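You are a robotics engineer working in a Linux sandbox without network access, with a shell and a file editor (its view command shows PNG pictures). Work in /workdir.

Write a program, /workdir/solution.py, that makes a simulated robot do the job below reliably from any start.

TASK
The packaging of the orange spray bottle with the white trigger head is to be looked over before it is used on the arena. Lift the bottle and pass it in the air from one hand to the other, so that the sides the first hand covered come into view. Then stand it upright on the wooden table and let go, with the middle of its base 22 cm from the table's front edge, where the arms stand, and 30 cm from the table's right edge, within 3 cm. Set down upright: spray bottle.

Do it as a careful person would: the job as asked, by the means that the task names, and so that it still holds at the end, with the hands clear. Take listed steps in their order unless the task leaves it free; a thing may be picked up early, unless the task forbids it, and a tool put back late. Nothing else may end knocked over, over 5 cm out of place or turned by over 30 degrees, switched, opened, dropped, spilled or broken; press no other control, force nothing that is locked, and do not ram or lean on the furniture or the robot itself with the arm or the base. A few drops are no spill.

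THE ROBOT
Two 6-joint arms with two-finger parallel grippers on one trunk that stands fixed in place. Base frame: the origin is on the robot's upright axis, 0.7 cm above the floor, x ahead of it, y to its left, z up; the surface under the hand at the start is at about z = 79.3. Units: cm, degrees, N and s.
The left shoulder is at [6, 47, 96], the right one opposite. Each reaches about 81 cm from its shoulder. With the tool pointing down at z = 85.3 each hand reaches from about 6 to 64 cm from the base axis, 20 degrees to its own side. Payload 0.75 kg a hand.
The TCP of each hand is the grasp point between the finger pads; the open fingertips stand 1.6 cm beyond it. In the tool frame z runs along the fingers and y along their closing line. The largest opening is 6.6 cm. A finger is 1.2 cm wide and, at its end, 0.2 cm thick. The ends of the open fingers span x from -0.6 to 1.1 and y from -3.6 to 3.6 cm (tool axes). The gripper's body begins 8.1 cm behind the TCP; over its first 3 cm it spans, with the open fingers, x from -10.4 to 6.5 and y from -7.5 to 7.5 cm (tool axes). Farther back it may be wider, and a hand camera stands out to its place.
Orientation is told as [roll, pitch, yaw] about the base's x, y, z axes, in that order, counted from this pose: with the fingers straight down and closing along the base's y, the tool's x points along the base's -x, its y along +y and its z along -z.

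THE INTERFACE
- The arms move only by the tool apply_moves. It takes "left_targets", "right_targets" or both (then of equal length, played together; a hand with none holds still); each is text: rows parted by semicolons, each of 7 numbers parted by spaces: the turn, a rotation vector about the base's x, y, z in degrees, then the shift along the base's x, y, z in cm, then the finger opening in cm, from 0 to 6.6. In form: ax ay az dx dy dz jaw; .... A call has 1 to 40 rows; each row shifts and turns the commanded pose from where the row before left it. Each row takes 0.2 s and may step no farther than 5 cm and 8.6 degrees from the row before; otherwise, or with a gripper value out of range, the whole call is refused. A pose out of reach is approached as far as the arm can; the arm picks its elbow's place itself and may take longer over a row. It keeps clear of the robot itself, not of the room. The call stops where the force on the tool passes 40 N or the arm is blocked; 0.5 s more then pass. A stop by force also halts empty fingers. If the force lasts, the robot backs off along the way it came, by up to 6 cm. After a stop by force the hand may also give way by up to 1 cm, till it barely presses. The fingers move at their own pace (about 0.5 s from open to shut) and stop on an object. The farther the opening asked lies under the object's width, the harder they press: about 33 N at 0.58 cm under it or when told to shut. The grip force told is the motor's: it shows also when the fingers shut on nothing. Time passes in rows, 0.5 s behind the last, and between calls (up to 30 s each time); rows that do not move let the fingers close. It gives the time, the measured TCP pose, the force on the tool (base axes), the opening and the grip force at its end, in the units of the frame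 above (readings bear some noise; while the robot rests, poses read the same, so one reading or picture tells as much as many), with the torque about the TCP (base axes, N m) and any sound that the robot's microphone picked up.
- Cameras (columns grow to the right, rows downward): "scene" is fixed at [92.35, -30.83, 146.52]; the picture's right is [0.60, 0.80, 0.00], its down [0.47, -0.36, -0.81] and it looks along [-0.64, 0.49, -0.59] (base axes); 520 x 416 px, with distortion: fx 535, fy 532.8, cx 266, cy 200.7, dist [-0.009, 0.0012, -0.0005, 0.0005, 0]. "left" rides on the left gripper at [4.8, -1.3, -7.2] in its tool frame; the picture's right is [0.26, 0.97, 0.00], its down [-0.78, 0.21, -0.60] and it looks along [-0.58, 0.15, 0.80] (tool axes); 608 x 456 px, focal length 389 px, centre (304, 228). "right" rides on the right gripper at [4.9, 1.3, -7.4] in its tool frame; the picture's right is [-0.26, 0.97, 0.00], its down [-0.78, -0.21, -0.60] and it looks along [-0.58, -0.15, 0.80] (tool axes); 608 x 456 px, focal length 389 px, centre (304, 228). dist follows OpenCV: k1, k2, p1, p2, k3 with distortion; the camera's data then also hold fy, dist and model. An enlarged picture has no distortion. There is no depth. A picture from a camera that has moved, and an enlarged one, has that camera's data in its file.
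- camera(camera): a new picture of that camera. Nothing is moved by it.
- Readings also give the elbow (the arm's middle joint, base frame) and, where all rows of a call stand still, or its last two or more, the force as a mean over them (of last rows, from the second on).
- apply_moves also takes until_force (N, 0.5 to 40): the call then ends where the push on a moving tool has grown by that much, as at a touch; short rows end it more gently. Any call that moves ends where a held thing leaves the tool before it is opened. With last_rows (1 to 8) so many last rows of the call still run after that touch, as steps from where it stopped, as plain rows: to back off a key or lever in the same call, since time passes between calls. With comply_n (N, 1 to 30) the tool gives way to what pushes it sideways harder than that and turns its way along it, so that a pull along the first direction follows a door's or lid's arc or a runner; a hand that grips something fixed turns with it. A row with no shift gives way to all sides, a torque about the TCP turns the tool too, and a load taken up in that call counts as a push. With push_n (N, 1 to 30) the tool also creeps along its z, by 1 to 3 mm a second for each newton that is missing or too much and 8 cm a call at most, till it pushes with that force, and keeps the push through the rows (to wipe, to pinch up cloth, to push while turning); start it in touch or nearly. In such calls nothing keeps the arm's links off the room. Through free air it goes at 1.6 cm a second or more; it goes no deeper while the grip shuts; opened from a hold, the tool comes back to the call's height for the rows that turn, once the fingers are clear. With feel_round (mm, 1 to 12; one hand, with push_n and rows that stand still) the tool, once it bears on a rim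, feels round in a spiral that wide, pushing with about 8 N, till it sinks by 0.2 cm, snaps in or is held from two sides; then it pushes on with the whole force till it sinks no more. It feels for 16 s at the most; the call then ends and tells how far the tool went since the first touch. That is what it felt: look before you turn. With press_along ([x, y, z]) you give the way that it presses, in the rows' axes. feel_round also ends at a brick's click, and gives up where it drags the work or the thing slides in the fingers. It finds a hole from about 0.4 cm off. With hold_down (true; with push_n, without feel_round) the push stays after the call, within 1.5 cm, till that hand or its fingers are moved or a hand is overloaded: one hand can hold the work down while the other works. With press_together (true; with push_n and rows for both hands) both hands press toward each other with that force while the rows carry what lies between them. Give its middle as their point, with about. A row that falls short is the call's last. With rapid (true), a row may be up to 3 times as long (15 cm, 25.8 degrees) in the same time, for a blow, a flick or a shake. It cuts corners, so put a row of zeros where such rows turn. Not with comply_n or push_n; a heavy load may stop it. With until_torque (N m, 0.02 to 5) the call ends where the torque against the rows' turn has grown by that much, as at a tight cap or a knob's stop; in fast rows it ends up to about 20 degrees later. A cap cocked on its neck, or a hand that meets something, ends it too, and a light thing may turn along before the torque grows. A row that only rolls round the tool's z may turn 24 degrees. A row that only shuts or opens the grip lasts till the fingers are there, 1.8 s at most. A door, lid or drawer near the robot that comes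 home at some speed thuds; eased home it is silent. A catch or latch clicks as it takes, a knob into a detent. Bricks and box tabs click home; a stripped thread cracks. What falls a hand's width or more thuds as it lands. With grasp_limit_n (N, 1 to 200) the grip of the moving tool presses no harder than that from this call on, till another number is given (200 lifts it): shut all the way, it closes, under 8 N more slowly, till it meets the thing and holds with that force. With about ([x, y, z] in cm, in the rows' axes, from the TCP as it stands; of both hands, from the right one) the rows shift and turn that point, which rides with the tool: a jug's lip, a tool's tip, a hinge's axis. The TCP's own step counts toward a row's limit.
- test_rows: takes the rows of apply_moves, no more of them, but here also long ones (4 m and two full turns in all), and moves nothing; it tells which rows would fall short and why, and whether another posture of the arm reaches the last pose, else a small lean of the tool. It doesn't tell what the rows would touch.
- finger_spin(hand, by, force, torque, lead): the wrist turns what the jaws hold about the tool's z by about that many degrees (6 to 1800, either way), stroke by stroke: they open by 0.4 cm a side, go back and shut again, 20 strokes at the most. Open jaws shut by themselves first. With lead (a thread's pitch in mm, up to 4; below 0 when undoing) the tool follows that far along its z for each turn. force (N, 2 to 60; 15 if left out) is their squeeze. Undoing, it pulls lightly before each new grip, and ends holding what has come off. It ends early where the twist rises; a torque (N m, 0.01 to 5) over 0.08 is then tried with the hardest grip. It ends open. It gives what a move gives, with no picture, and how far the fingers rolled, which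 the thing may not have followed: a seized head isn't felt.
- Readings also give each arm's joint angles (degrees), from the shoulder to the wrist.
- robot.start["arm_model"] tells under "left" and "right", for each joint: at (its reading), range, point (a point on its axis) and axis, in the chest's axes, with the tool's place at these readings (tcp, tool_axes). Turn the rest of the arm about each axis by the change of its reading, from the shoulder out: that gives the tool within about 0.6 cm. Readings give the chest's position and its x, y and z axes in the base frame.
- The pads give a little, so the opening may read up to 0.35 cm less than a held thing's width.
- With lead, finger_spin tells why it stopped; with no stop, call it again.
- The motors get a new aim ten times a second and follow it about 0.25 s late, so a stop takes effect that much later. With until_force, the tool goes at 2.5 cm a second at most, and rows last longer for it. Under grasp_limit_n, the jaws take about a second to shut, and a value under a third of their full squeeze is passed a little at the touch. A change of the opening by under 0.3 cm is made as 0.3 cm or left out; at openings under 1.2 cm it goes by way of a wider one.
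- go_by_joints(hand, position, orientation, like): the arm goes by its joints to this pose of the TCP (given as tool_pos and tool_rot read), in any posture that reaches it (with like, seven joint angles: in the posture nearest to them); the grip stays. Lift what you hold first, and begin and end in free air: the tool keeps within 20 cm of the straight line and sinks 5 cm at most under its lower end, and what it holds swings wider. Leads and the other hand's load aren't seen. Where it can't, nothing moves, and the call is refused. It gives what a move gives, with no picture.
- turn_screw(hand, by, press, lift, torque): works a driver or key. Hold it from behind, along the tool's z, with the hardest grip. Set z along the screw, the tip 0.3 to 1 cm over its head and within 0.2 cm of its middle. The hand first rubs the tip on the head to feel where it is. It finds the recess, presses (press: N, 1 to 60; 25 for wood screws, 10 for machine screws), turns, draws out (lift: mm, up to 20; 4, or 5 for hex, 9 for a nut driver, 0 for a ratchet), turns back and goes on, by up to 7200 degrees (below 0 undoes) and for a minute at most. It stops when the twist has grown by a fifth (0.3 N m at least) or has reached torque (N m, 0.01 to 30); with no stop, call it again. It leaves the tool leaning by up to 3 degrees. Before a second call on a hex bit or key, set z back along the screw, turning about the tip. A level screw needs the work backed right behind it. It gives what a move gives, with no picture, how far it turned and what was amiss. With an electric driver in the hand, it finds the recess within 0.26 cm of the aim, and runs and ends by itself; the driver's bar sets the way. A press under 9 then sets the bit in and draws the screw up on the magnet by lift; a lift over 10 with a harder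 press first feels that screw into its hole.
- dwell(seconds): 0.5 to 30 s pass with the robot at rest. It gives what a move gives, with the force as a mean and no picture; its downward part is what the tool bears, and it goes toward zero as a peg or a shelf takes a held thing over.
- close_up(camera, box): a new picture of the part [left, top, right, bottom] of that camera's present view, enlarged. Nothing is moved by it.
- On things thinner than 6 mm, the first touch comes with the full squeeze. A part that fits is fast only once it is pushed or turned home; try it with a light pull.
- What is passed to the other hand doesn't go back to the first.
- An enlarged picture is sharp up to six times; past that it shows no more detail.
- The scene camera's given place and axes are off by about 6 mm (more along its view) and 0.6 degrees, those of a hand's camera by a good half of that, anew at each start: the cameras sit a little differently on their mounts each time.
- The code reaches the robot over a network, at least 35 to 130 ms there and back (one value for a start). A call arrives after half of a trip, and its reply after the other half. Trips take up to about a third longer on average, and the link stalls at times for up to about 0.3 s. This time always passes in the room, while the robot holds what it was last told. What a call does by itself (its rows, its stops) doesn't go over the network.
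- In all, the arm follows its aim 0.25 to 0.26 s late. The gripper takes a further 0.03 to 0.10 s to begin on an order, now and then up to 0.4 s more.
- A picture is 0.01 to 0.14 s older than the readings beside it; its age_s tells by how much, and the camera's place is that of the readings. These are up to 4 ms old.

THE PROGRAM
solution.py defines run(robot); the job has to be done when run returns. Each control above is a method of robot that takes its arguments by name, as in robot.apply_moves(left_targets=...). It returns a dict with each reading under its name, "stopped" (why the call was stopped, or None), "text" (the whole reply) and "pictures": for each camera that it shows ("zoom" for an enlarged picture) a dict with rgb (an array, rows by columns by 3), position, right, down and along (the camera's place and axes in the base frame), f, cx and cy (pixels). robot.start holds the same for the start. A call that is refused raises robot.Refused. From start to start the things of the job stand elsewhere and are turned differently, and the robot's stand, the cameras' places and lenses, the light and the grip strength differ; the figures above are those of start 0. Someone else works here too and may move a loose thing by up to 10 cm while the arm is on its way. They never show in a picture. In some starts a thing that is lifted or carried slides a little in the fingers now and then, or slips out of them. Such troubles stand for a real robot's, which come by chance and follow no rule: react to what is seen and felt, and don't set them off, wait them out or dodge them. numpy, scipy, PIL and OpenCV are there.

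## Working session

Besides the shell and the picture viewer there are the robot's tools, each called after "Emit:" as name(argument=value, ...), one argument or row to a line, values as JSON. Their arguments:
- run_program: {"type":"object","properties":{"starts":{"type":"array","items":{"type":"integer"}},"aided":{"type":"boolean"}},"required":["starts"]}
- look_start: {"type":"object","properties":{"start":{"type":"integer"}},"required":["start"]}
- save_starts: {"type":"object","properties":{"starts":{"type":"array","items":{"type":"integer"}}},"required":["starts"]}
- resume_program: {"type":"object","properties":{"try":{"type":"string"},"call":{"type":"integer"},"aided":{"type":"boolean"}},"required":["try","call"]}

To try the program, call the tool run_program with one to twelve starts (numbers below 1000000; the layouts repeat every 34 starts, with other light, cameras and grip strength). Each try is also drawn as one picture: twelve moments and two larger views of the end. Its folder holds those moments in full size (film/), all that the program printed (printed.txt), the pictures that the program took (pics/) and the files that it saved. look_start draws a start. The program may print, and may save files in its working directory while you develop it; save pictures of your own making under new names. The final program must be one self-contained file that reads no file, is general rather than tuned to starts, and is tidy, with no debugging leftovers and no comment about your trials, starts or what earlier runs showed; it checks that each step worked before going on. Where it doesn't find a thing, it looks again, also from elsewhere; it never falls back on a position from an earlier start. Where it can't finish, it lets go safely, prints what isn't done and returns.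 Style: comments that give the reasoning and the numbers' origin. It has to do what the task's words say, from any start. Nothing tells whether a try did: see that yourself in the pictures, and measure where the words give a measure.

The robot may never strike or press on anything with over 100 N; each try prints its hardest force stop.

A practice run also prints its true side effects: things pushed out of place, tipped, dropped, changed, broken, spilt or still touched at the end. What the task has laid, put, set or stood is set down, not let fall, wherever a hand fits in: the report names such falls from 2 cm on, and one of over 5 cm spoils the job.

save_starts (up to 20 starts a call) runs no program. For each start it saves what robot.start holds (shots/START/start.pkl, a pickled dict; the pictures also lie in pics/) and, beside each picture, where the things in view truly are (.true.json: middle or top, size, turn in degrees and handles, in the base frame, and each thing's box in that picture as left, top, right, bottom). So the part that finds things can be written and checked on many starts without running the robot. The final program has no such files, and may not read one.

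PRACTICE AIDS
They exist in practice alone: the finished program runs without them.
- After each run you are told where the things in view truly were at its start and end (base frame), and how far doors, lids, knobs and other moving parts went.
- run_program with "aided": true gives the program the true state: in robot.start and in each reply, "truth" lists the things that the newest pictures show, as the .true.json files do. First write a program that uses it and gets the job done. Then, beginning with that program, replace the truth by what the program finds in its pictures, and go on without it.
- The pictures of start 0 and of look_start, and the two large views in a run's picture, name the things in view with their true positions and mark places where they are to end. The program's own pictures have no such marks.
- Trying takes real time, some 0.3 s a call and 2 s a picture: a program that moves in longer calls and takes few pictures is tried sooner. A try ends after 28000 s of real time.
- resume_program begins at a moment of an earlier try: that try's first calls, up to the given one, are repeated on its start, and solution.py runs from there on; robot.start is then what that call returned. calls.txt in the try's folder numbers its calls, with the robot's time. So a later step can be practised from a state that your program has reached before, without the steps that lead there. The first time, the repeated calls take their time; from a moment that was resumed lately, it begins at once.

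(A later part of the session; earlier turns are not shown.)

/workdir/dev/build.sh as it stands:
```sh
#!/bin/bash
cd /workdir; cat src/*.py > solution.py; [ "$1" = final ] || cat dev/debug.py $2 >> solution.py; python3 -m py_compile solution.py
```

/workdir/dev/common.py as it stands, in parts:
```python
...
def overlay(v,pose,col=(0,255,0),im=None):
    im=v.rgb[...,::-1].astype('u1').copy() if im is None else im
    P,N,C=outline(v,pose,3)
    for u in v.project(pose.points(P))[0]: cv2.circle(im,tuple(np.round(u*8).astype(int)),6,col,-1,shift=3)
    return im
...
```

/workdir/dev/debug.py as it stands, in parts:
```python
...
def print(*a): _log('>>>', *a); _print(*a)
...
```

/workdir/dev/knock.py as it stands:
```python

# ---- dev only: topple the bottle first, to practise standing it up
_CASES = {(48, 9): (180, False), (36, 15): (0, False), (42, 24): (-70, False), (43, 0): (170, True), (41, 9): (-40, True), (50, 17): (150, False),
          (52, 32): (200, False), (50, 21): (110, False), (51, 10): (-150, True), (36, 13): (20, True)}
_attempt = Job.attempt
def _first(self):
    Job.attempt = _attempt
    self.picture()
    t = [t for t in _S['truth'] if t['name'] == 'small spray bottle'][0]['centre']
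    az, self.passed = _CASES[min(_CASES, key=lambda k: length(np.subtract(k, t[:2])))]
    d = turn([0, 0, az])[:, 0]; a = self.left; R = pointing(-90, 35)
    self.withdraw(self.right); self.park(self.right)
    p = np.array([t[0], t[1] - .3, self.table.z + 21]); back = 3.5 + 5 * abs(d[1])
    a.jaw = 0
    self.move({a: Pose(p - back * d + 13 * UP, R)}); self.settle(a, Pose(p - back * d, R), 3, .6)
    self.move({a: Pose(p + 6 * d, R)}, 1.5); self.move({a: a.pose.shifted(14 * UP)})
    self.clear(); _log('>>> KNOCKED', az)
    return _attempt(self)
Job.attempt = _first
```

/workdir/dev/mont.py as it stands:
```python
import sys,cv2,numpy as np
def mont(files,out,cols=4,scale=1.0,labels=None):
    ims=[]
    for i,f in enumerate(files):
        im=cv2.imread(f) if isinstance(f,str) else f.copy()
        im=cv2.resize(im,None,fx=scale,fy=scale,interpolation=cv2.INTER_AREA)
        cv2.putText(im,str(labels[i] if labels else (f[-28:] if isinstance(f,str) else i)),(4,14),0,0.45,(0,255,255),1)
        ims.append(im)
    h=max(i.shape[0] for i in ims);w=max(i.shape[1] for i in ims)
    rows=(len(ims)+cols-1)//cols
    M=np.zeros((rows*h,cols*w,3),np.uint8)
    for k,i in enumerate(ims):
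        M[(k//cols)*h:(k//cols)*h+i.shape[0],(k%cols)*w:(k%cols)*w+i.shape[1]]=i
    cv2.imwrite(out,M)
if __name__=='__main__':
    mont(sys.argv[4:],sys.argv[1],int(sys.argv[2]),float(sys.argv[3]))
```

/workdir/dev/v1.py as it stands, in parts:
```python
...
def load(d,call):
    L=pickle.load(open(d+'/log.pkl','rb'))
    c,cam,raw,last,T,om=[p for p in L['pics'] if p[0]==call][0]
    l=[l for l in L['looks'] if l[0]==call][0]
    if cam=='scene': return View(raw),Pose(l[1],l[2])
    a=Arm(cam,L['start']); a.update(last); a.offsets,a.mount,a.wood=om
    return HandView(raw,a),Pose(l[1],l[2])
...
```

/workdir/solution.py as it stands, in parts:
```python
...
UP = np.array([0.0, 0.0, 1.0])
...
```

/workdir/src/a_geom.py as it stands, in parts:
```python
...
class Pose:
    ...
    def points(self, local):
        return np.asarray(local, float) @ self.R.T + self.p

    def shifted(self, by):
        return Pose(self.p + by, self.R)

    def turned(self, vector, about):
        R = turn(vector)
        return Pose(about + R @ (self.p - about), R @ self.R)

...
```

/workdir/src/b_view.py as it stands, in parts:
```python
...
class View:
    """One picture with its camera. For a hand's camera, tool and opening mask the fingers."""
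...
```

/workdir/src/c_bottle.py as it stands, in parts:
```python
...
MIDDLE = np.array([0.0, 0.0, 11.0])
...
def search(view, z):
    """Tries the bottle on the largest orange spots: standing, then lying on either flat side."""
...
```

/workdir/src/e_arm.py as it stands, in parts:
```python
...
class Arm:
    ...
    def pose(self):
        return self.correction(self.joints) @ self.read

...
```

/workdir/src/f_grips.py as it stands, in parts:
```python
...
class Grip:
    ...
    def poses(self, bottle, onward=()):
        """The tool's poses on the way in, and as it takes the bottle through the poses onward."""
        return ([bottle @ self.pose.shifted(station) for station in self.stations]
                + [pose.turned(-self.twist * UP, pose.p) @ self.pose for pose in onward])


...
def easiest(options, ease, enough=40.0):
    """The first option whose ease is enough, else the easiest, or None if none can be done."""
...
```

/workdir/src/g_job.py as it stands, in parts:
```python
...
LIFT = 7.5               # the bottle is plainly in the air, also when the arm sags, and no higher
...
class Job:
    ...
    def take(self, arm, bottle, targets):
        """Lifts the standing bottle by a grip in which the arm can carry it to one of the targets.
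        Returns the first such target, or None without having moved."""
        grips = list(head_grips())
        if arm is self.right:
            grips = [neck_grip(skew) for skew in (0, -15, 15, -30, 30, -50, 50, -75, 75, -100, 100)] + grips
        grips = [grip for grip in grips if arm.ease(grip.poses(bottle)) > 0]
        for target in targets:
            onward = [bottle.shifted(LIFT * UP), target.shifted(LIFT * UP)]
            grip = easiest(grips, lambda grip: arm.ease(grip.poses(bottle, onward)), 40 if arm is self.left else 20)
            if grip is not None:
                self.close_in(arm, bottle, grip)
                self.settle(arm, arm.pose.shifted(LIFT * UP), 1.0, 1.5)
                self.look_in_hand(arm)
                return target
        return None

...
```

```bash
cd /workdir && python3 - <<'E'
p='src/f_grips.py'; s=open(p).read()
s=s.replace("+ [pose.turned(-self.twist * UP, pose.p) @ self.pose for pose in onward])","+ [pose @ self.pose for pose in onward])")
open(p,'w').write(s)
p='src/g_job.py'; s=open(p).read()
s=s.replace('''        for target in targets:
            onward = [bottle.shifted(LIFT * UP), target.shifted(LIFT * UP)]
            grip = easiest(grips, lambda grip: arm.ease(grip.poses(bottle, onward)), 40 if arm is self.left else 20)
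''','''
        def ease(grip, target):
            onward = (bottle, target.turned(-grip.twist * UP, target.p))
            return arm.ease(grip.poses(bottle, [pose.shifted(LIFT * UP) for pose in onward]))

        for target in targets:
            grip = easiest(grips, lambda grip: ease(grip, target), 40 if arm is self.left else 20)
''')
open(p,'w').write(s)
E
dev/build.sh dev dev/knock.py
```

```text
(no output)
```

Emit:
run_program(
  starts=[0,6,10,22,5,7],
  aided=true,
)

```text
start 0: the program ran to its end; ended at 371 s after 252 calls; force stops 10, the hardest at 45 N; side effects: none; picture: runs/016_start0/film.png
truly, at the start (base frame, cm): small spray bottle middle [48.5, 9.0, 90.5], turned -86.0 degrees; table front strip top [38.7, 35.3, 79.3], turned -86.0 degrees; blue armour brick middle [60.4, 61.5, 83.5], turned 29.0 degrees; trophy cup middle [61.5, -8.3, 84.5], turned -96.0 degrees; small spray bottle trigger middle [48.3, 12.1, 97.3], turned to -0.0 degrees (shut 0.0, open 20.0); green flipper toy robot rear wheels middle [60.8, 61.6, 80.4], turned to -0.0 degrees (shut 0.0, open 360.0); red score dial middle [64.1, -20.9, 81.0], turned to 0.0 degrees (shut 0.0, open 200.0); grey flywheel middle [63.8, 80.0, 83.7], turned to 0.0 degrees (shut 0.0, open 360.0); green flipper toy robot middle [64.0, 63.4, 81.2], turned 29.0 degrees; blue score dial middle [64.6, -30.0, 81.0], turned to 0.0 degrees (shut 0.0, open 200.0); grey scoop of the green robot middle [65.5, 64.2, 81.7], turned to -0.0 degrees (shut 0.0, open 70.0)
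truly, at the end (base frame, cm): small spray bottle middle [49.8, -8.0, 90.5], turned -115.0 degrees; table front strip top [38.7, 35.3, 79.3], turned -86.0 degrees; small spray bottle trigger middle [51.1, -5.2, 97.3], turned to -0.0 degrees (shut 0.0, open 20.0); blue armour brick middle [60.0, 24.1, 83.5], turned 14.0 degrees; white flipper toy robot rear wheels middle [60.4, 24.2, 80.4], turned to -0.0 degrees (shut 0.0, open 360.0); white flipper toy robot middle [64.0, 25.1, 81.2], turned 14.0 degrees; blue score dial middle [64.6, -30.0, 81.0], turned to 0.0 degrees (shut 0.0, open 200.0)
truly, parts that move: small spray bottle trigger turns from 0 (shut) to 20 (open) degrees: -0 at the start, -0 to -0 on the way, -0 at the end; green flipper toy robot rear wheels turns from 0 (shut) to 360 (open) degrees: -0 at the start, -0 to -0 on the way, -0 at the end; red score dial turns from 0 (shut) to 200 (open) degrees: 0 at the start, 0 to 0 on the way, 0 at the end; grey flywheel turns from 0 (shut) to 360 (open) degrees: 0 at the start, 0 to 0 on the way, 0 at the end; blue score dial turns from 0 (shut) to 200 (open) degrees: 0 at the start, 0 to 0 on the way, 0 at the end; grey scoop of the green robot turns from 0 (shut) to 70 (open) degrees: -0 at the start, -0 to -0 on the way, -0 at the end; white flipper toy robot rear wheels turns from 0 (shut) to 360 (open) degrees: -0 at the start, -0 to -0 on the way, -0 at the end; grey scoop of the white robot turns from 0 (shut) to 70 (open) degrees: -0 at the start, -0 to -0 on the way, -0 at the end
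Trouble: the left hand doesn't get to its place
Trouble: the left hand doesn't get to its place
Trouble: the left hand doesn't get to its place
The bottle stands 22.0 cm from the front edge and 29.9 cm from the right edge.
Done: the bottle was passed from hand to hand and stands at its place.

start 6: the program ran to its end; ended at 321 s after 220 calls; force stops 15, the hardest at 49 N; side effects: none; picture: runs/016_start6/film.png
truly, at the start (base frame, cm): small spray bottle middle [43.9, 0.2, 90.9], turned -94.0 degrees; table front strip top [38.9, 26.5, 79.6], turned -94.0 degrees; blue armour brick middle [63.7, 49.7, 83.8], turned 21.0 degrees; trophy cup middle [56.0, -19.7, 84.9], turned -104.0 degrees; small spray bottle trigger middle [44.1, 3.2, 97.7], turned to -0.0 degrees (shut 0.0, open 20.0); grey flywheel middle [69.4, 67.6, 84.0], turned to 0.0 degrees (shut 0.0, open 360.0); red score dial middle [56.9, -32.5, 81.3], turned to 0.0 degrees (shut 0.0, open 200.0); green flipper toy robot middle [67.5, 51.2, 81.5], turned 21.0 degrees; blue score dial middle [56.3, -41.6, 81.3], turned to 0.0 degrees (shut 0.0, open 200.0)
truly, at the end (base frame, cm): small spray bottle middle [43.9, -18.7, 90.9], turned -142.0 degrees; table front strip top [38.9, 26.5, 79.6], turned -94.0 degrees; small spray bottle trigger middle [46.3, -16.8, 97.7], turned to -0.0 degrees (shut 0.0, open 20.0); red score dial middle [56.9, -32.5, 81.3], turned to 0.0 degrees (shut 0.0, open 200.0); trophy cup middle [56.0, -19.7, 84.9], turned -104.0 degrees; blue armour brick middle [63.7, 49.7, 83.8], turned 21.0 degrees; blue armour brick middle [58.6, 12.7, 83.8], turned 6.0 degrees
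truly, parts that move: small spray bottle trigger turns from 0 (shut) to 20 (open) degrees: -0 at the start, -0 to -0 on the way, -0 at the end; grey flywheel turns from 0 (shut) to 360 (open) degrees: 0 at the start, 0 to 0 on the way, 0 at the end; red score dial turns from 0 (shut) to 200 (open) degrees: 0 at the start, 0 to 0 on the way, 0 at the end; blue score dial turns from 0 (shut) to 200 (open) degrees: 0 at the start, 0 to 0 on the way, 0 at the end; grey scoop of the white robot turns from 0 (shut) to 70 (open) degrees: -0 at the start, -0 to -0 on the way, -0 at the end; white flipper toy robot rear wheels turns from 0 (shut) to 360 (open) degrees: -0 at the start, -0 to -0 on the way, -0 at the end; white flipper toy robot front wheels turns from 0 (shut) to 360 (open) degrees: -0 at the start, -0 to -0 on the way, -0 at the end; bell plunger slides from 0 (shut) to 6 (open) mm: -0 at the start, -0 to -0 on the way, -0 at the end
Trouble: the right hand doesn't get to its place
Trouble: the right hand doesn't get to its place
Trouble: the right hand doesn't get to its place
The bottle stands 21.6 cm from the front edge and 29.2 cm from the right edge.
Done: the bottle was passed from hand to hand and stands at its place.

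start 10: the program ran to its end; ended at 106 s after 85 calls; force stops 0; side effects: none; picture: runs/016_start10/film.png
truly, at the start (base frame, cm): small spray bottle middle [42.1, 24.3, 90.3], turned -91.0 degrees; table front strip top [35.5, 31.2, 79.1], turned -91.0 degrees; small spray bottle trigger middle [42.2, 27.3, 97.1], turned to -0.0 degrees (shut 0.0, open 20.0); blue armour brick middle [55.9, 18.4, 83.2], turned 9.0 degrees; trophy cup middle [55.0, -14.0, 84.3], turned -101.0 degrees; white flipper toy robot rear wheels middle [56.3, 18.5, 80.2], turned to -0.0 degrees (shut 0.0, open 360.0); white flipper toy robot middle [60.0, 19.1, 81.0], turned 9.0 degrees; grey scoop of the white robot middle [61.6, 19.4, 81.5], turned to -0.0 degrees (shut 0.0, open 70.0); white flipper toy robot front wheels middle [60.7, 19.2, 80.2], turned to -0.0 degrees (shut 0.0, open 360.0); red score dial middle [56.6, -26.8, 80.8], turned to 0.0 degrees (shut 0.0, open 200.0)
truly, at the end (base frame, cm): small spray bottle middle [42.8, -11.9, 90.3], turned -96.0 degrees; table front strip top [35.5, 31.2, 79.1], turned -91.0 degrees; small spray bottle trigger middle [43.1, -8.8, 97.1], turned to -0.0 degrees (shut 0.0, open 20.0); blue score dial middle [56.5, -35.9, 80.8], turned to 0.0 degrees (shut 0.0, open 200.0); red score dial middle [56.6, -26.8, 80.8], turned to 0.0 degrees (shut 0.0, open 200.0); blue armour brick middle [55.9, 18.4, 83.2], turned 9.0 degrees; trophy cup middle [55.0, -14.0, 84.3], turned -101.0 degrees; white flipper toy robot rear wheels middle [56.3, 18.5, 80.2], turned to -0.0 degrees (shut 0.0, open 360.0); white flipper toy robot middle [60.0, 19.1, 81.0], turned 9.0 degrees; grey scoop of the white robot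 middle [61.6, 19.4, 81.5], turned to -0.0 degrees (shut 0.0, open 70.0)
truly, parts that move: small spray bottle trigger turns from 0 (shut) to 20 (open) degrees: -0 at the start, -0 to -0 on the way, -0 at the end; white flipper toy robot rear wheels turns from 0 (shut) to 360 (open) degrees: -0 at the start, -0 to -0 on the way, -0 at the end; grey scoop of the white robot turns from 0 (shut) to 70 (open) degrees: -0 at the start, -0 to -0 on the way, -0 at the end; white flipper toy robot front wheels turns from 0 (shut) to 360 (open) degrees: -0 at the start, -0 to -0 on the way, -0 at the end; red score dial turns from 0 (shut) to 200 (open) degrees: 0 at the start, 0 to 0 on the way, 0 at the end; green flipper toy robot rear wheels turns from 0 (shut) to 360 (open) degrees: -0 at the start, -0 to -0 on the way, -0 at the end; blue score dial turns from 0 (shut) to 200 (open) degrees: 0 at the start, 0 to 0 on the way, 0 at the end
The bottle stands 21.9 cm from the front edge and 30.5 cm from the right edge.
Done: the bottle was passed from hand to hand and stands at its place.

start 22: the program ran to its end; ended at 221 s after 120 calls; force stops 0; side effects: spray tipped; white flipper was pushed out of place; picture: runs/016_start22/film.png
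truly, at the start (base frame, cm): small spray bottle middle [41.3, 9.9, 91.0], turned -85.0 degrees; table front strip top [39.8, 17.1, 79.8], turned -85.0 degrees; small spray bottle trigger middle [41.0, 13.0, 97.8], turned to -0.0 degrees (shut 0.0, open 20.0); trophy cup middle [63.6, -26.0, 85.0], turned -95.0 degrees; blue armour brick middle [61.3, 6.4, 83.9], turned 15.0 degrees; red score dial middle [66.5, -38.5, 81.5], turned to 0.0 degrees (shut 0.0, open 200.0); white flipper toy robot rear wheels middle [61.7, 6.5, 80.9], turned to -0.0 degrees (shut 0.0, open 360.0); white flipper toy robot middle [65.3, 7.4, 81.7], turned 15.0 degrees
truly, at the end (base frame, cm): small spray bottle middle [57.3, 11.9, 82.6], turned -77.0 degrees; table front strip top [39.8, 17.1, 79.8], turned -85.0 degrees; blue armour brick middle [60.8, 43.7, 83.9], turned 30.0 degrees; green flipper toy robot rear wheels middle [61.1, 43.9, 80.9], turned to -0.0 degrees (shut 0.0, open 360.0); trophy cup middle [63.6, -26.0, 85.0], turned -95.0 degrees; green flipper toy robot middle [64.3, 45.8, 81.7], turned 30.0 degrees; grey scoop of the green robot middle [65.8, 46.6, 82.2], turned to -0.0 degrees (shut 0.0, open 70.0); green flipper toy robot front wheels middle [65.0, 46.1, 80.9], turned to -0.0 degrees (shut 0.0, open 360.0)
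truly, parts that move: small spray bottle trigger turns from 0 (shut) to 20 (open) degrees: -0 at the start, -0 to -0 on the way, -0 at the end; red score dial turns from 0 (shut) to 200 (open) degrees: 0 at the start, 0 to 0 on the way, 0 at the end; white flipper toy robot rear wheels turns from 0 (shut) to 360 (open) degrees: -0 at the start, -0 to 318.7 on the way, 318.7 at the end; green flipper toy robot rear wheels turns from 0 (shut) to 360 (open) degrees: -0 at the start, -0 to -0 on the way, -0 at the end; grey scoop of the green robot turns from 0 (shut) to 70 (open) degrees: -0 at the start, -0 to -0 on the way, -0 at the end; green flipper toy robot front wheels turns from 0 (shut) to 360 (open) degrees: -0 at the start, -0 to -0 on the way, -0 at the end; red spinner toy robot rear wheels turns from 0 (shut) to 360 (open) degrees: 0 at the start, 0 to 0 on the way, 0 at the end; grey flywheel turns from 0 (shut) to 360 (open) degrees: 0 at the start, 0 to 0 on the way, 0 at the end
Trouble: the bottle is nowhere in sight
Trouble: the bottle is nowhere in sight
Trouble: the bottle is nowhere in sight
Trouble: the bottle is nowhere in sight
Trouble: the bottle is nowhere in sight
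Not done: the bottle was passed from hand to hand, but doesn't stand at its place.

start 5: the program ran to its end; ended at 244 s after 179 calls; force stops 0; side effects: none; picture: runs/016_start5/film.png
truly, at the start (base frame, cm): small spray bottle middle [50.5, 17.5, 90.3], turned -93.0 degrees; trophy cup middle [61.9, -17.4, 84.3], turned -103.0 degrees; red score dial middle [63.0, -30.2, 80.8], turned to 0.0 degrees (shut 0.0, open 200.0); blue score dial middle [62.6, -39.3, 80.8], turned to 0.0 degrees (shut 0.0, open 200.0); small spray bottle trigger middle [50.7, 20.5, 97.1], turned to -0.0 degrees (shut 0.0, open 20.0); grey flywheel middle [74.1, 70.2, 83.5], turned to 0.0 degrees (shut 0.0, open 360.0)
truly, at the end (base frame, cm): small spray bottle middle [50.1, -15.5, 90.3], turned -115.0 degrees; table front strip top [44.1, 28.6, 79.1], turned -93.0 degrees; small spray bottle trigger middle [51.4, -12.7, 97.1], turned to -0.0 degrees (shut 0.0, open 20.0); red score dial middle [63.0, -30.2, 80.8], turned to 0.0 degrees (shut 0.0, open 200.0)
truly, parts that move: red score dial turns from 0 (shut) to 200 (open) degrees: 0 at the start, 0 to 0 on the way, 0 at the end; blue score dial turns from 0 (shut) to 200 (open) degrees: 0 at the start, 0 to 0 on the way, 0 at the end; small spray bottle trigger turns from 0 (shut) to 20 (open) degrees: -0 at the start, -0 to -0 on the way, -0 at the end; grey flywheel turns from 0 (shut) to 360 (open) degrees: 0 at the start, 0 to 0 on the way, 0 at the end; white flipper toy robot rear wheels turns from 0 (shut) to 360 (open) degrees: -0 at the start, -0 to -0 on the way, -0 at the end; grey scoop of the white robot turns from 0 (shut) to 70 (open) degrees: -0 at the start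, -0 to -0 on the way, -0 at the end; white flipper toy robot front wheels turns from 0 (shut) to 360 (open) degrees: -0 at the start, -0 to -0 on the way, -0 at the end
Trouble: the bottle isn't where it was
Trouble: the hands can't meet
The bottle stands 21.9 cm from the front edge and 30.0 cm from the right edge.
Done: the bottle was passed from hand to hand and stands at its place.

start 7: the program ran to its end; ended at 383 s after 268 calls; force stops 9, the hardest at 45 N; side effects: none; picture: runs/016_start7/film.png
truly, at the start (base frame, cm): small spray bottle middle [51.4, 10.3, 91.8], turned -87.0 degrees; table front strip top [42.4, 35.4, 80.6], turned -87.0 degrees; small spray bottle trigger middle [51.2, 13.4, 98.6], turned to -0.0 degrees (shut 0.0, open 20.0); blue armour brick middle [63.6, 24.0, 84.8], turned 13.0 degrees; white flipper toy robot rear wheels middle [64.0, 24.1, 81.7], turned to -0.0 degrees (shut 0.0, open 360.0)
truly, at the end (base frame, cm): small spray bottle middle [52.6, -7.8, 91.8], turned -116.0 degrees; table front strip top [42.4, 35.4, 80.6], turned -87.0 degrees; small spray bottle trigger middle [53.9, -5.0, 98.6], turned to -0.0 degrees (shut 0.0, open 20.0); blue armour brick middle [63.6, 24.0, 84.8], turned 13.0 degrees
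truly, parts that move: small spray bottle trigger turns from 0 (shut) to 20 (open) degrees: -0 at the start, -0 to -0 on the way, -0 at the end; white flipper toy robot rear wheels turns from 0 (shut) to 360 (open) degrees: -0 at the start, -0 to -0 on the way, -0 at the end; red score dial turns from 0 (shut) to 200 (open) degrees: 0 at the start, 0 to 0 on the way, 0 at the end; grey scoop of the white robot turns from 0 (shut) to 70 (open) degrees: -0 at the start, -0 to -0 on the way, -0 at the end; white flipper toy robot front wheels turns from 0 (shut) to 360 (open) degrees: -0 at the start, -0 to -0 on the way, -0 at the end; blue score dial turns from 0 (shut) to 200 (open) degrees: 0 at the start, 0 to 0 on the way, 0 at the end; dial turns from 0 (shut) to 355 (open) degrees: 0 at the start, 0 to 0 on the way, 0 at the end
Trouble: the right hand doesn't get to its place
Trouble: the right hand doesn't get to its place
Trouble: the right hand doesn't get to its place
Trouble: the right hand doesn't get to its place
Trouble: the bottle isn't where it was
The bottle stands 21.9 cm from the front edge and 29.9 cm from the right edge.
Done: the bottle was passed from hand to hand and stands at its place.
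```

```bash
cd /workdir && sed -n '/KNOCKED/,/>>> Trouble/p' runs/016_start0/log.txt | cut -c1-210 | head -40; echo; sed -n '/KNOCKED/,/>>> Trouble/p' runs/016_start6/log.txt | cut -c1-210 | head -30; grep -h JOINTS runs/016_*/log.txt | cut -c1-200 | head -20
```

```text
>>> KNOCKED 180
  look 35 scene  138 0.74 0.73 mid [32.4  5.5 82.1] foot 82.8 yaw 94 tilt [  6.5 -93.6] tcp  | TRUE mid [32.3  7.1 81.5] foot 77.7 yaw 94 tilt 95
#36 55s JOINTS left [77.4 -1.1  0.  78.2 -8.  88.1 79.1] -> [77.3 -1.1  0.  79.1 -7.9 88.3 79.2] [ 17.4   9.1 113.1] None
#37 56s l 2 [ 0.  -0.3  0.6] -> [ 17.3   8.8 113.5] F [-1. 11. -8.] w 6.6 0.0 
#38 58s l 8 [  0.4   0.4 -19.3] -> [17.6  8.9 95. ] F [ 1. -2.  6.] w 4.99 0.1 
  look 39 left  192 0.57 0.63 mid [32.1  7.4 82.1] foot 83.0 yaw 93 tilt [  5.3 -94.1] tcp [  1.2 -14.5  24.7] | TRUE mid [32.3  7.1 81.5] foot 77.7 yaw 94 tilt 95
#40 60s l 7 [ 7.5  0.8 -7.9] -> [25.3 10.  87. ] F [-1. -3.  6.] w 4.99 0.2 
  look 41 left  197 0.76 0.79 mid [32.4  7.4 81.8] foot 82.7 yaw 93 tilt [  5.8 -94.6] tcp [ 1.7 -6.3 18.1] | TRUE mid [32.3  7.1 81.5] foot 77.7 yaw 94 tilt 95
#42 62s l 6 [ 3.9 -1.5 -5.3] -> [28.6  7.9 83.3] F [-16.  18.  29.] w 5.02 0.1 
#43 64s l 3 [ 0.6  0.6 -1.6] -> [28.6  7.9 83.3] F [-2.  4.  1.] w 4.99 0.1 stopped in row 2 (left hand): the force on the tool passed its limit at 40 
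#44 65s l 4 [ 0.6  0.6 -1.6] -> [28.7  7.8 83.3] F [-13.   8.  20.] w 4.96 0.1 
#45 66s l 3 [ 0.5  0.7 -1.6] -> [28.7  7.8 83.3] F [-2.  4.  4.] w 4.99 0.3 stopped in row 3 (left hand): the force on the tool passed its limit at 40 
#46 68s l 4 [ 0.5  0.7 -1.6] -> [28.7  7.7 83.3] F [-13.   8.  18.] w 4.96 0.0 
#47 69s l 3 [ 0.4  0.8 -1.6] -> [28.7  7.7 83.4] F [-3.  6.  2.] w 4.99 0.0 stopped in row 3 (left hand): the force on the tool passed its limit at 40 
#48 70s l 4 [ 0.4  0.8 -1.6] -> [28.8  7.7 83.3] F [-11.   3.  21.] w 4.99 0.0 
#49 72s l 3 [ 0.4  0.8 -1.6] -> [28.8  7.7 83.4] F [-3.  6.  2.] w 4.99 0.0 stopped in row 3 (left hand): the force on the tool passed its limit at 40 
#50 73s l 4 [ 0.4  0.8 -1.6] -> [28.8  7.7 83.3] F [-10.   6.  19.] w 4.96 0.1 
#51 74s l 3 [ 0.4  0.8 -1.6] -> [28.8  7.7 83.4] F [-3.  5.  2.] w 4.99 0.0 stopped in row 3 (left hand): the force on the tool passed its limit at 40 
#52 76s l 4 [ 0.4  0.8 -1.6] -> [28.8  7.7 83.3] F [-14.  11.  20.] w 4.93 0.1 
>>> Trouble: the left hand doesn't get to its place

>>> KNOCKED 170
  look 35 scene  80 0.57 0.71 mid [31.2  2.4 82.3] foot 82.7 yaw 86 tilt [ -7.3 -91.6] tcp  | TRUE mid [29.2  1.4 81.8] foot 78.0 yaw 85 tilt 95
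#36 54s JOINTS right [79.6 17.1  0.  52.1 -7.9 94.7 83.5] -> [79.3 17.5  0.  52.6 -7.6 94.9 83.5] [ 17.5  -0.3 113.9] None
#37 55s r 2 [-0.1  0.   0.7] -> [ 17.4  -0.2 114.1] F [ -2. -14. -12.] w 6.61 0.1 
#38 57s r 7 [  0.1  -0.2 -17.8] -> [17.2 -0.5 96.7] F [1. 9. 5.] w 4.99 0.1 
  look 39 right  152 0.47 0.54 mid [29.1  1.2 82.4] foot 83.1 yaw 85 tilt [ -8.2 -93.4] tcp [ -2.5 -15.3  21.8] | TRUE mid [29.2  1.4 81.8] foot 78.0 yaw 85 tilt 95
#40 59s r 6 [ 4.7  1.  -8.8] -> [21.9  0.5 88.3] F [-1. -1.  3.] w 4.99 0.0 
  look 41 right  141 0.61 0.62 mid [29.3  1.3 82.2] foot 83.2 yaw 85 tilt [ -8.7 -94.4] tcp [-1.5 -6.9 17.9] | TRUE mid [29.2  1.4 81.8] foot 78.0 yaw 85 tilt 95
#42 61s r 6 [ 3.6  1.2 -6. ] -> [25.2  1.1 82. ] F [ -5. -17.   2.] w 4.99 0.2 
#43 62s r 2 [0.3 0.6 0.3] -> [25.5  1.9 82.5] F [ -6. -18.   2.] w 4.99 0.1 
  look 44 right  89 0.55 0.74 mid [29.3  1.4 82.2] foot 83.1 yaw 85 tilt [ -8.8 -94.3] tcp [-0.1 -0.8 14.9] | TRUE mid [29.2  1.4 81.8] foot 78.0 yaw 85 tilt 95
#45 63s r 2 [-0.1 -0.  -0.1] -> [25.6  1.9 82.3] F [ -6. -17.   1.] w 4.99 0.1 
#46 65s r 3 [0. 0. 0.] -> [25.6  1.9 82.3] F [ -6. -18.   1.] w 2.75 32.9 
  look 47 right  46 0.40 0.81 mid [29.3  1.7 81.8] foot 82.6 yaw 85 tilt [ -8.6 -93.8] tcp [-0.3 -1.  14.8] | TRUE mid [29.2  1.6 81.8] foot 78.1 yaw 83 tilt 95
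#48 67s r 7 [ 0.9 -0.1  3.3] -> [26.1  1.4 83.2] F [ -2.  -2. -12.] w 2.73 33.3 
#49 71s r 15 [  0.9 -19.7   2.5] -> [ 27.3 -17.5  87.4] F [ 9. 12. -6.] w 2.75 32.9 
#50 72s r 3 [-0.3 -0.7 -1.7] -> [ 27.2 -18.1  86.6] F [ 4.  4. -1.] w 2.75 32.5 
#51 73s r 2 [-0.2 -0.1 -0.9] -> [ 27.1 -18.2  86.1] F [-2. -2.  1.] w 2.75 33.2 
  look 52 right  70 0.62 0.90 mid [ 30.3 -18.3  85.2] foot 83.2 yaw 85 tilt [ -6.4 -79.2] tcp [-0.4 -0.4 14.7] | TRUE mid [ 30.4 -18.1  84.6] foot 79.1 yaw 86 tilt 77
#53 74s r 3 [ 0.   0.  -0.5] -> [ 27.  -18.2  85.7] F [2. 4. 6.] w 2.73 32.8 
#54 76s r 3 [ 0.   0.  -0.5] -> [ 27.  -18.2  85.2] F [1. 3. 6.] w 2.73 32.7 
#55 77s r 3 [ 0.   0.  -0.5] -> [ 27.  -18.3  84.7] F [2. 4. 6.] w 2.73 33.2 
#56 78s r 3 [ 0.   0.  -0.5] -> [ 27.  -18.2  84.2] F [2. 4. 5.] w 2.73 33.2 
#57 79s r 3 [ 0.   0.  -0.5] -> [ 27.1 -18.3  83.7] F [1. 5. 5.] w 2.73 32.6 
#58 80s r 3 [ 0.   0.  -0.5] -> [ 27.  -18.3  83.2] F [2. 5. 5.] w 2.73 32.7 
#59 82s r 3 [ 0.   0.  -0.5] -> [ 27.1 -18.2  82.8] F [2. 3. 8.] w 2.73 33.1 
#60 83s r 3 [ 0.   0.  -0.5] -> [ 27.1 -18.1  82.4] F [-0.  2. 11.] w 2.73 33.5 
#61 84s r 3 [ 0.   0.  -0.5] -> [ 27.2 -18.   82.4] F [-1. -0. 19.] w 2.73 33.1 
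#62 85s r 3 [ 0.   0.  -0.5] -> [ 27.3 -17.8  82.3] F [-1. -2. 26.] w 2.73 33.2 
#63 86s r 3 [ 0.   0.  -0.5] -> [ 27.5 -17.6  82.2] F [-4. -5. 31.] w 2.75 32.7 
#36 55s JOINTS left [77.4 -1.1  0.  78.2 -8.  88.1 79.1] -> [77.3 -1.1  0.  79.1 -7.9 88.3 79.2] [ 17.4   9.1 113.1] None
#56 84s JOINTS left [-14.2  -5.3   0.  102.7  67.5  99.8  74.2] -> [-14.   -3.8   0.  102.8  66.9  99.3  73.9] [ 38.7  36.5 114.5] None
#59 93s JOINTS left [75.2  2.   0.  74.4 -6.9 88.  75.7] -> [74.9  2.2  0.  75.1 -6.6 88.4 75.6] [ 19.    7.8 113.1] None
#79 122s JOINTS left [-14.2  -5.3   0.  102.7  67.5  99.8  74.2] -> [-13.9  -3.6   0.  102.3  66.7  99.6  74.3] [ 38.7  36.5 114.6] None
#82 131s JOINTS left [ 69.1  23.1   0.   41.7   1.4 115.9  62.2] -> [ 68.8  23.1   0.   43.1   1.9 115.5  62.2] [ 21.4   5.7 113.4] None
#156 245s JOINTS left [  46.7  -14.1    0.   111.7  -55.8   42.4 -112.7] -> [  46.5  -12.5    0.   111.6  -55.1   42.9 -112.7] [ 43.1  24.1 111.9] None
#197 304s JOINTS left [-14.2  -5.3   0.  102.7  67.5  99.8  74.2] -> [-14.   -5.2   0.  102.6  66.8  99.6  74.1] [ 38.2  36.4 115.3] None
#34 49s JOINTS left [-11.6  -5.4   0.  101.   60.7  98.6  80.4] -> [-11.4  -3.6   0.  100.5  60.   98.5  80.5] [ 38.5  36.1 113.2] None
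#37 54s JOINTS left [ 64.9  -9.6   0.   84.8  -5.1 104.2  56.4] -> [ 64.6  -7.8   0.   85.4  -4.8 104.1  56.7] [ 20.6  20.1 113. ] None
#45 65s JOINTS left [-12.8  -5.1   0.  102.1  63.4 100.8  77.1] -> [-12.5  -5.    0.  101.8  62.6 101.   76.9] [ 37.4  36.1 114.4] None
#48 71s JOINTS left [ 64.9  -9.6   0.   84.8  -5.1 104.1  56.4] -> [ 64.6  -7.8   0.   85.5  -4.8 104.1  56.5] [ 20.6  20.1 113. ] None
#84 126s JOINTS left [ 61.2 -11.9   0.  109.2 -65.2  60.9 -98.1] -> [ 61.  -11.9   0.  109.1 -64.6  61.2 -97.7] [ 38.2  21.4 114.2] None
#129 184s JOINTS left [-12.8  -5.1   0.  102.1  63.4 100.8  77.1] -> [-12.6  -5.2   0.  102.8  62.7 100.5  77. ] [ 37.3  36.1 114. ] None
#36 54s JOINTS right [79.6 17.1  0.  52.1 -7.9 94.7 83.5] -> [79.3 17.5  0.  52.6 -7.6 94.9 83.5] [ 17.5  -0.3 113.9] None
#72 106s JOINTS right [ 92.1 -16.2   0.   96.2 -30.1  90.1 100.8] -> [ 91.8 -14.7   0.   96.  -29.5  90.5 100.5] [ 14.9 -16.4 113.8] None
#92 136s JOINTS right [-12.5  -5.2   0.  101.5  63.9  98.4  79.5] -> [-12.3  -5.1   0.  101.4  63.4  98.5  79.8] [ 38.2 -36.  114.6] None
#96 144s JOINTS right [ 90.1 -16.1   0.   97.2 -32.5  87.   97.1] -> [ 89.8 -14.6   0.   97.9 -31.9  87.4  96.8] [ 16.7 -16.2 113.3] None
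#115 171s JOINTS right [-12.5  -5.2   0.  101.5  63.9  98.4  79.5] -> [-12.3  -5.1   0.  101.4  63.3  98.2  79.4] [ 38.4 -36.  114.6] None
#119 182s JOINTS right [ 84.7 -12.1   0.   93.9 -32.8  83.6  93.2] -> [ 84.4 -11.8   0.   94.6 -32.3  83.7  93. ] [ 19.9 -14.4 113.9] None
#137 208s JOINTS right [-12.5  -5.2   0.  101.5  63.9  98.4  79.5] -> [-12.3  -5.1   0.  101.6  63.3  98.6  79.6] [ 38.2 -35.9 114.5] None
```

```bash
cd /workdir && sed -n '/^#72 /,/>>> Trouble/p' runs/016_start6/log.txt | cut -c1-210 | head -9; echo; grep -A3 KNOCKED runs/016_start22/log.txt | cut -c1-200; grep "look" runs/016_start22/log.txt | sed -n '4,9p' | cut -c1-200; echo; grep -B3 -A1 "Trouble" runs/016_start5/log.txt | cut -c1-200; echo;  grep -B2 -A1 "isn't where" runs/016_start7/log.txt | cut -c1-200; python3 dev/mont.py /tmp/m.png 3 0.8 $(ls runs/016_start22/fit_* | head -6)
```

```text
#72 106s JOINTS right [ 92.1 -16.2   0.   96.2 -30.1  90.1 100.8] -> [ 91.8 -14.7   0.   96.  -29.5  90.5 100.5] [ 14.9 -16.4 113.8] None
#73 107s r 2 [ 0.  -0.3  0.8] -> [ 14.8 -16.8 114.8] F [ 1. 10.  7.] w 6.55 0.1 
#74 109s r 9 [  0.1  -0.1 -22.8] -> [ 15.  -17.6  92.8] F [-0.  2.  7.] w 4.96 0.0 
  look 75 right  179 0.58 0.69 mid [ 30.4 -18.   82.5] foot 83.3 yaw 81 tilt [-14.1 -93.3] tcp [ -2.6 -11.4  25.5] | TRUE mid [ 30.8 -18.   81.8] foot 78.1 yaw 81 tilt 95
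#76 111s r 6 [ 6.6 -0.5 -5.9] -> [ 21.6 -17.8  86.8] F [-1.  3.  7.] w 4.96 0.1 
  look 77 right  151 0.70 0.82 mid [ 30.4 -18.1  82.4] foot 83.2 yaw 81 tilt [-14.9 -92.9] tcp [-1.6 -5.  19.6] | TRUE mid [ 30.8 -18.   81.8] foot 78.1 yaw 81 tilt 95
#78 113s r 6 [ 4.9  0.4 -4.2] -> [ 26.5 -16.7  84.7] F [2. 1. 0.] w 4.9 0.0 stopped in row 6 (right hand): the force on the tool passed its limit at 40
#79 115s r 4 [-0.  -0.8 -2. ] -> [ 26.6 -16.7  84.6] F [ -8. -13.  27.] w 4.87 0.1 
#80 116s r 3 [-0.1 -0.8 -2. ] -> [ 26.6 -16.6  84.7] F [-2. -2.  3.] w 4.93 0.1 stopped in row 3 (right hand): the force on the tool passed its limit at 49

>>> KNOCKED -40
  look 36 scene BAD 15 0.56 0.85 mid [ 71.2 -24.6  82.7] foot 82.6 yaw 87 tilt [ 4.2 89.8] tcp  | TRUE mid [57.5 11.1 82.6] foot 78.0 yaw 103 tilt 90
  look 37 left BAD 61 0.28 0.43 mid [57.8  9.8 82.7] foot 82.7 yaw -76 tilt [-21.4  87.6] tcp [-30.2 -32.5  -2. ] | TRUE mid [57.5 11.1 82.6] foot 78.0 yaw 103 tilt 90
  look 38 right BAD 56 0.39 0.49 mid [57.4 11.7 82.7] foot 82.6 yaw 92 tilt [-3.1 89.6] tcp [-46.6  33.6  -9.6] | TRUE mid [57.5 11.1 82.6] foot 78.0 yaw 103 tilt 90
  look 40 left BAD 49 0.73 0.95 mid [54.   6.4 91.8] foot 80.6 yaw -153 tilt [-0.2  0.7] tcp [  9.7 -13.6  34.5] | TRUE mid [57.5 11.1 82.6] foot 78.0 yaw 103 tilt 90
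  look 41 scene BAD 15 0.56 0.85 mid [ 71.2 -24.7  82.7] foot 82.6 yaw 87 tilt [ 4.7 89.7] tcp  | TRUE mid [57.5 11.1 82.6] foot 78.0 yaw 103 tilt 90
  look 43 left BAD 20 0.47 0.95 mid [59.4 34.1 82.7] foot 82.7 yaw 17 tilt [-86.  -26.7] tcp [ -7.7 -32.7  30.1] | TRUE mid [57.5 11.1 82.6] foot 78.0 yaw 103 tilt 90
  look 44 scene BAD 15 0.56 0.83 mid [ 71.2 -24.8  82.7] foot 82.6 yaw 86 tilt [ 5.8 89.7] tcp  | TRUE mid [57.5 11.1 82.6] foot 78.0 yaw 103 tilt 90
  look 46 right BAD 70 0.32 0.67 mid [53.8  6.3 82.9] foot 83.7 yaw 80 tilt [-17.  -92.7] tcp [-21.  -33.8  17.4] | TRUE mid [57.5 11.1 82.6] foot 78.0 yaw 103 tilt 90
  look 47 scene BAD 15 0.56 0.84 mid [ 71.2 -24.9  82.7] foot 82.6 yaw 86 tilt [ 6.9 89.5] tcp  | TRUE mid [57.5 11.1 82.6] foot 78.0 yaw 103 tilt 90

#39 57s l 8 [  0.1  -0.  -18.6] -> [20.1 20.9 97.2] F [0. 0. 6.] w 4.99 0.0 
#40 58s l 2 [ 0.3 -0.4 -1.4] -> [20.2 20.8 95.5] F [-5.  7.  0.] w 4.99 0.0 
  look 41 left BAD 146 0.50 0.47 mid [33.8 18.  81.6] foot 83.0 yaw 85 tilt [ -8.9 -96.7] tcp [  1.4 -15.4  23.1] | TRUE mid [33.8 17.7 81.2] foot 76.8 yaw 84 tilt 98
>>> Trouble: the bottle isn't where it was
#42 59s r 2 [-0.1  0.1 -0.3] -> [ 38.  -36.  115.1] F [13. -5.  5.] w 6.6 0.0 
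--
#93 135s l 9 [-0.1  0.1  7.2] -> [ 46.2  20.2 104.6] F [  2.  -3. -15.] w 2.39 28.1 
#94 136s l 4 [-0.2  0.3  2.9] -> [ 46.2  20.6 107.5] F [  4.  -2. -15.] w 2.39 27.9 
  look 95 left  59 0.86 0.95 mid [46.8 19.6 98.2] foot 87.0 yaw 177 tilt [ 0.5 -2. ] tcp [ 0.6 -0.2 20.4] | TRUE mid [45.7 19.7 97.8] foot 86.4 yaw 176 tilt 1
>>> Trouble: the hands can't meet
#96 138s r 2 [ 0.  -0.1 -0. ] -> [ 38.  -36.  115.1] F [ 9. -1.  2.] w 6.6 0.1 

#126 191s r 7 [ 8.3  5.6 -3.9] -> [39.  10.6 84.8] F [-11. -22.   5.] w 5.0 0.5 
  look 127 right BAD 98 0.48 0.49 mid [47.6 17.6 82.9] foot 84.0 yaw 117 tilt [ 42.8 -85.3] tcp [-0.9 -3.6 22.2] | TRUE mid [47.8 17.  82.9] foot 79.1 yaw 116 tilt 95
>>> Trouble: the bottle isn't where it was
#128 193s r 7 [-4.  -3.3  6.7] -> [35.4  7.4 89.6] F [ 7. 18. -7.] w 5.0 0.0 
```

View /tmp/m.png

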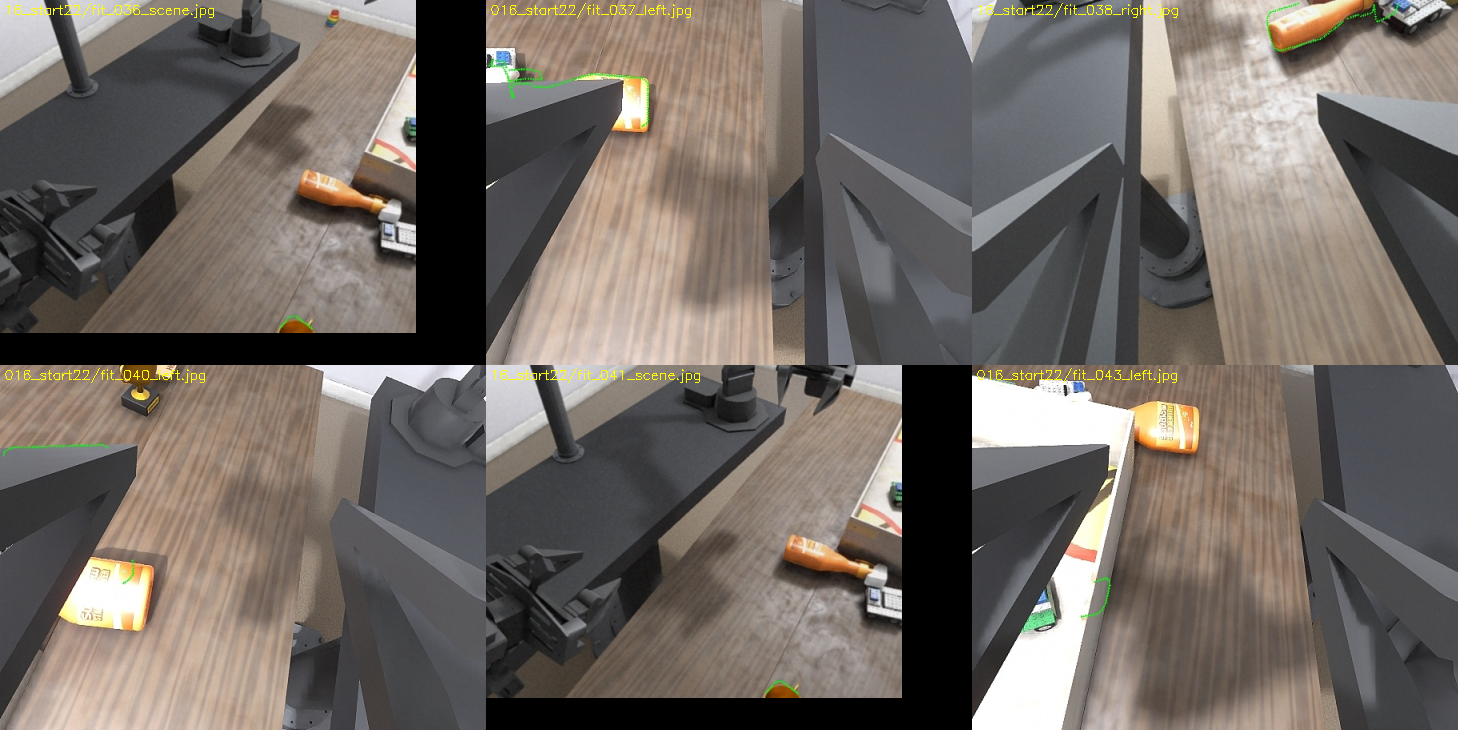

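```bash
cd /workdir && cat > dev/v2.py <<'E'
exec(open('dev/common.py').read())
d=pickle.load(open('runs/016_start22/log.pkl','rb'))
p=[x for x in d['pics'] if x[0]==36][0]; v=View(p[2]); z=d['table'][0][2]
_b=best_of
def best_of(ss,*a):
    ss=sorted(ss,key=lambda s:-s.match*s.cover*s.edges**.3)
    for s in ss[:6]: print(s.edges,round(s.match,2),round(s.cover,2),s.pose.points(MIDDLE),s.pose.R[:,2],s.pose.R[:,0])
    return [s for s in ss if s.edges>50][0]
s=search(v,z); print(v.wood)
im=overlay(v,s.pose); m=np.dstack([v.white*255,v.white*255+v.orange*128,(v.white|v.orange)*255]).astype('u1')
c=lambda a:cv2.resize(a[190:310,350:520],None,fx=4,fy=4,interpolation=cv2.INTER_NEAREST)
cv2.imwrite('/tmp/m.png',np.hstack([c(im),c(m)]))
E
python3 dev/v2.py
```

```text
15 0.56 0.85 [ 70.95 -24.63  82.66] [ 1.   -0.05  0.  ] [ 0.05  1.   -0.  ]
15 0.56 0.85 [ 70.95 -24.63  82.66] [ 1.   -0.05  0.  ] [-0.05 -1.    0.  ]
16 0.48 0.72 [ 58.68 -31.    82.65] [-0.58 -0.81  0.01] [ 0.81 -0.58 -0.  ]
16 0.48 0.72 [ 58.68 -31.    82.65] [-0.58 -0.81  0.01] [-0.81  0.58  0.  ]
82 0.36 0.56 [56.67 10.98 82.59] [1.  0.1 0. ] [-0.1   0.99 -0.03]
71 0.3 0.54 [56.69 10.96 82.66] [1.   0.07 0.02] [ 0.07 -1.   -0.02]
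0.1685017
```

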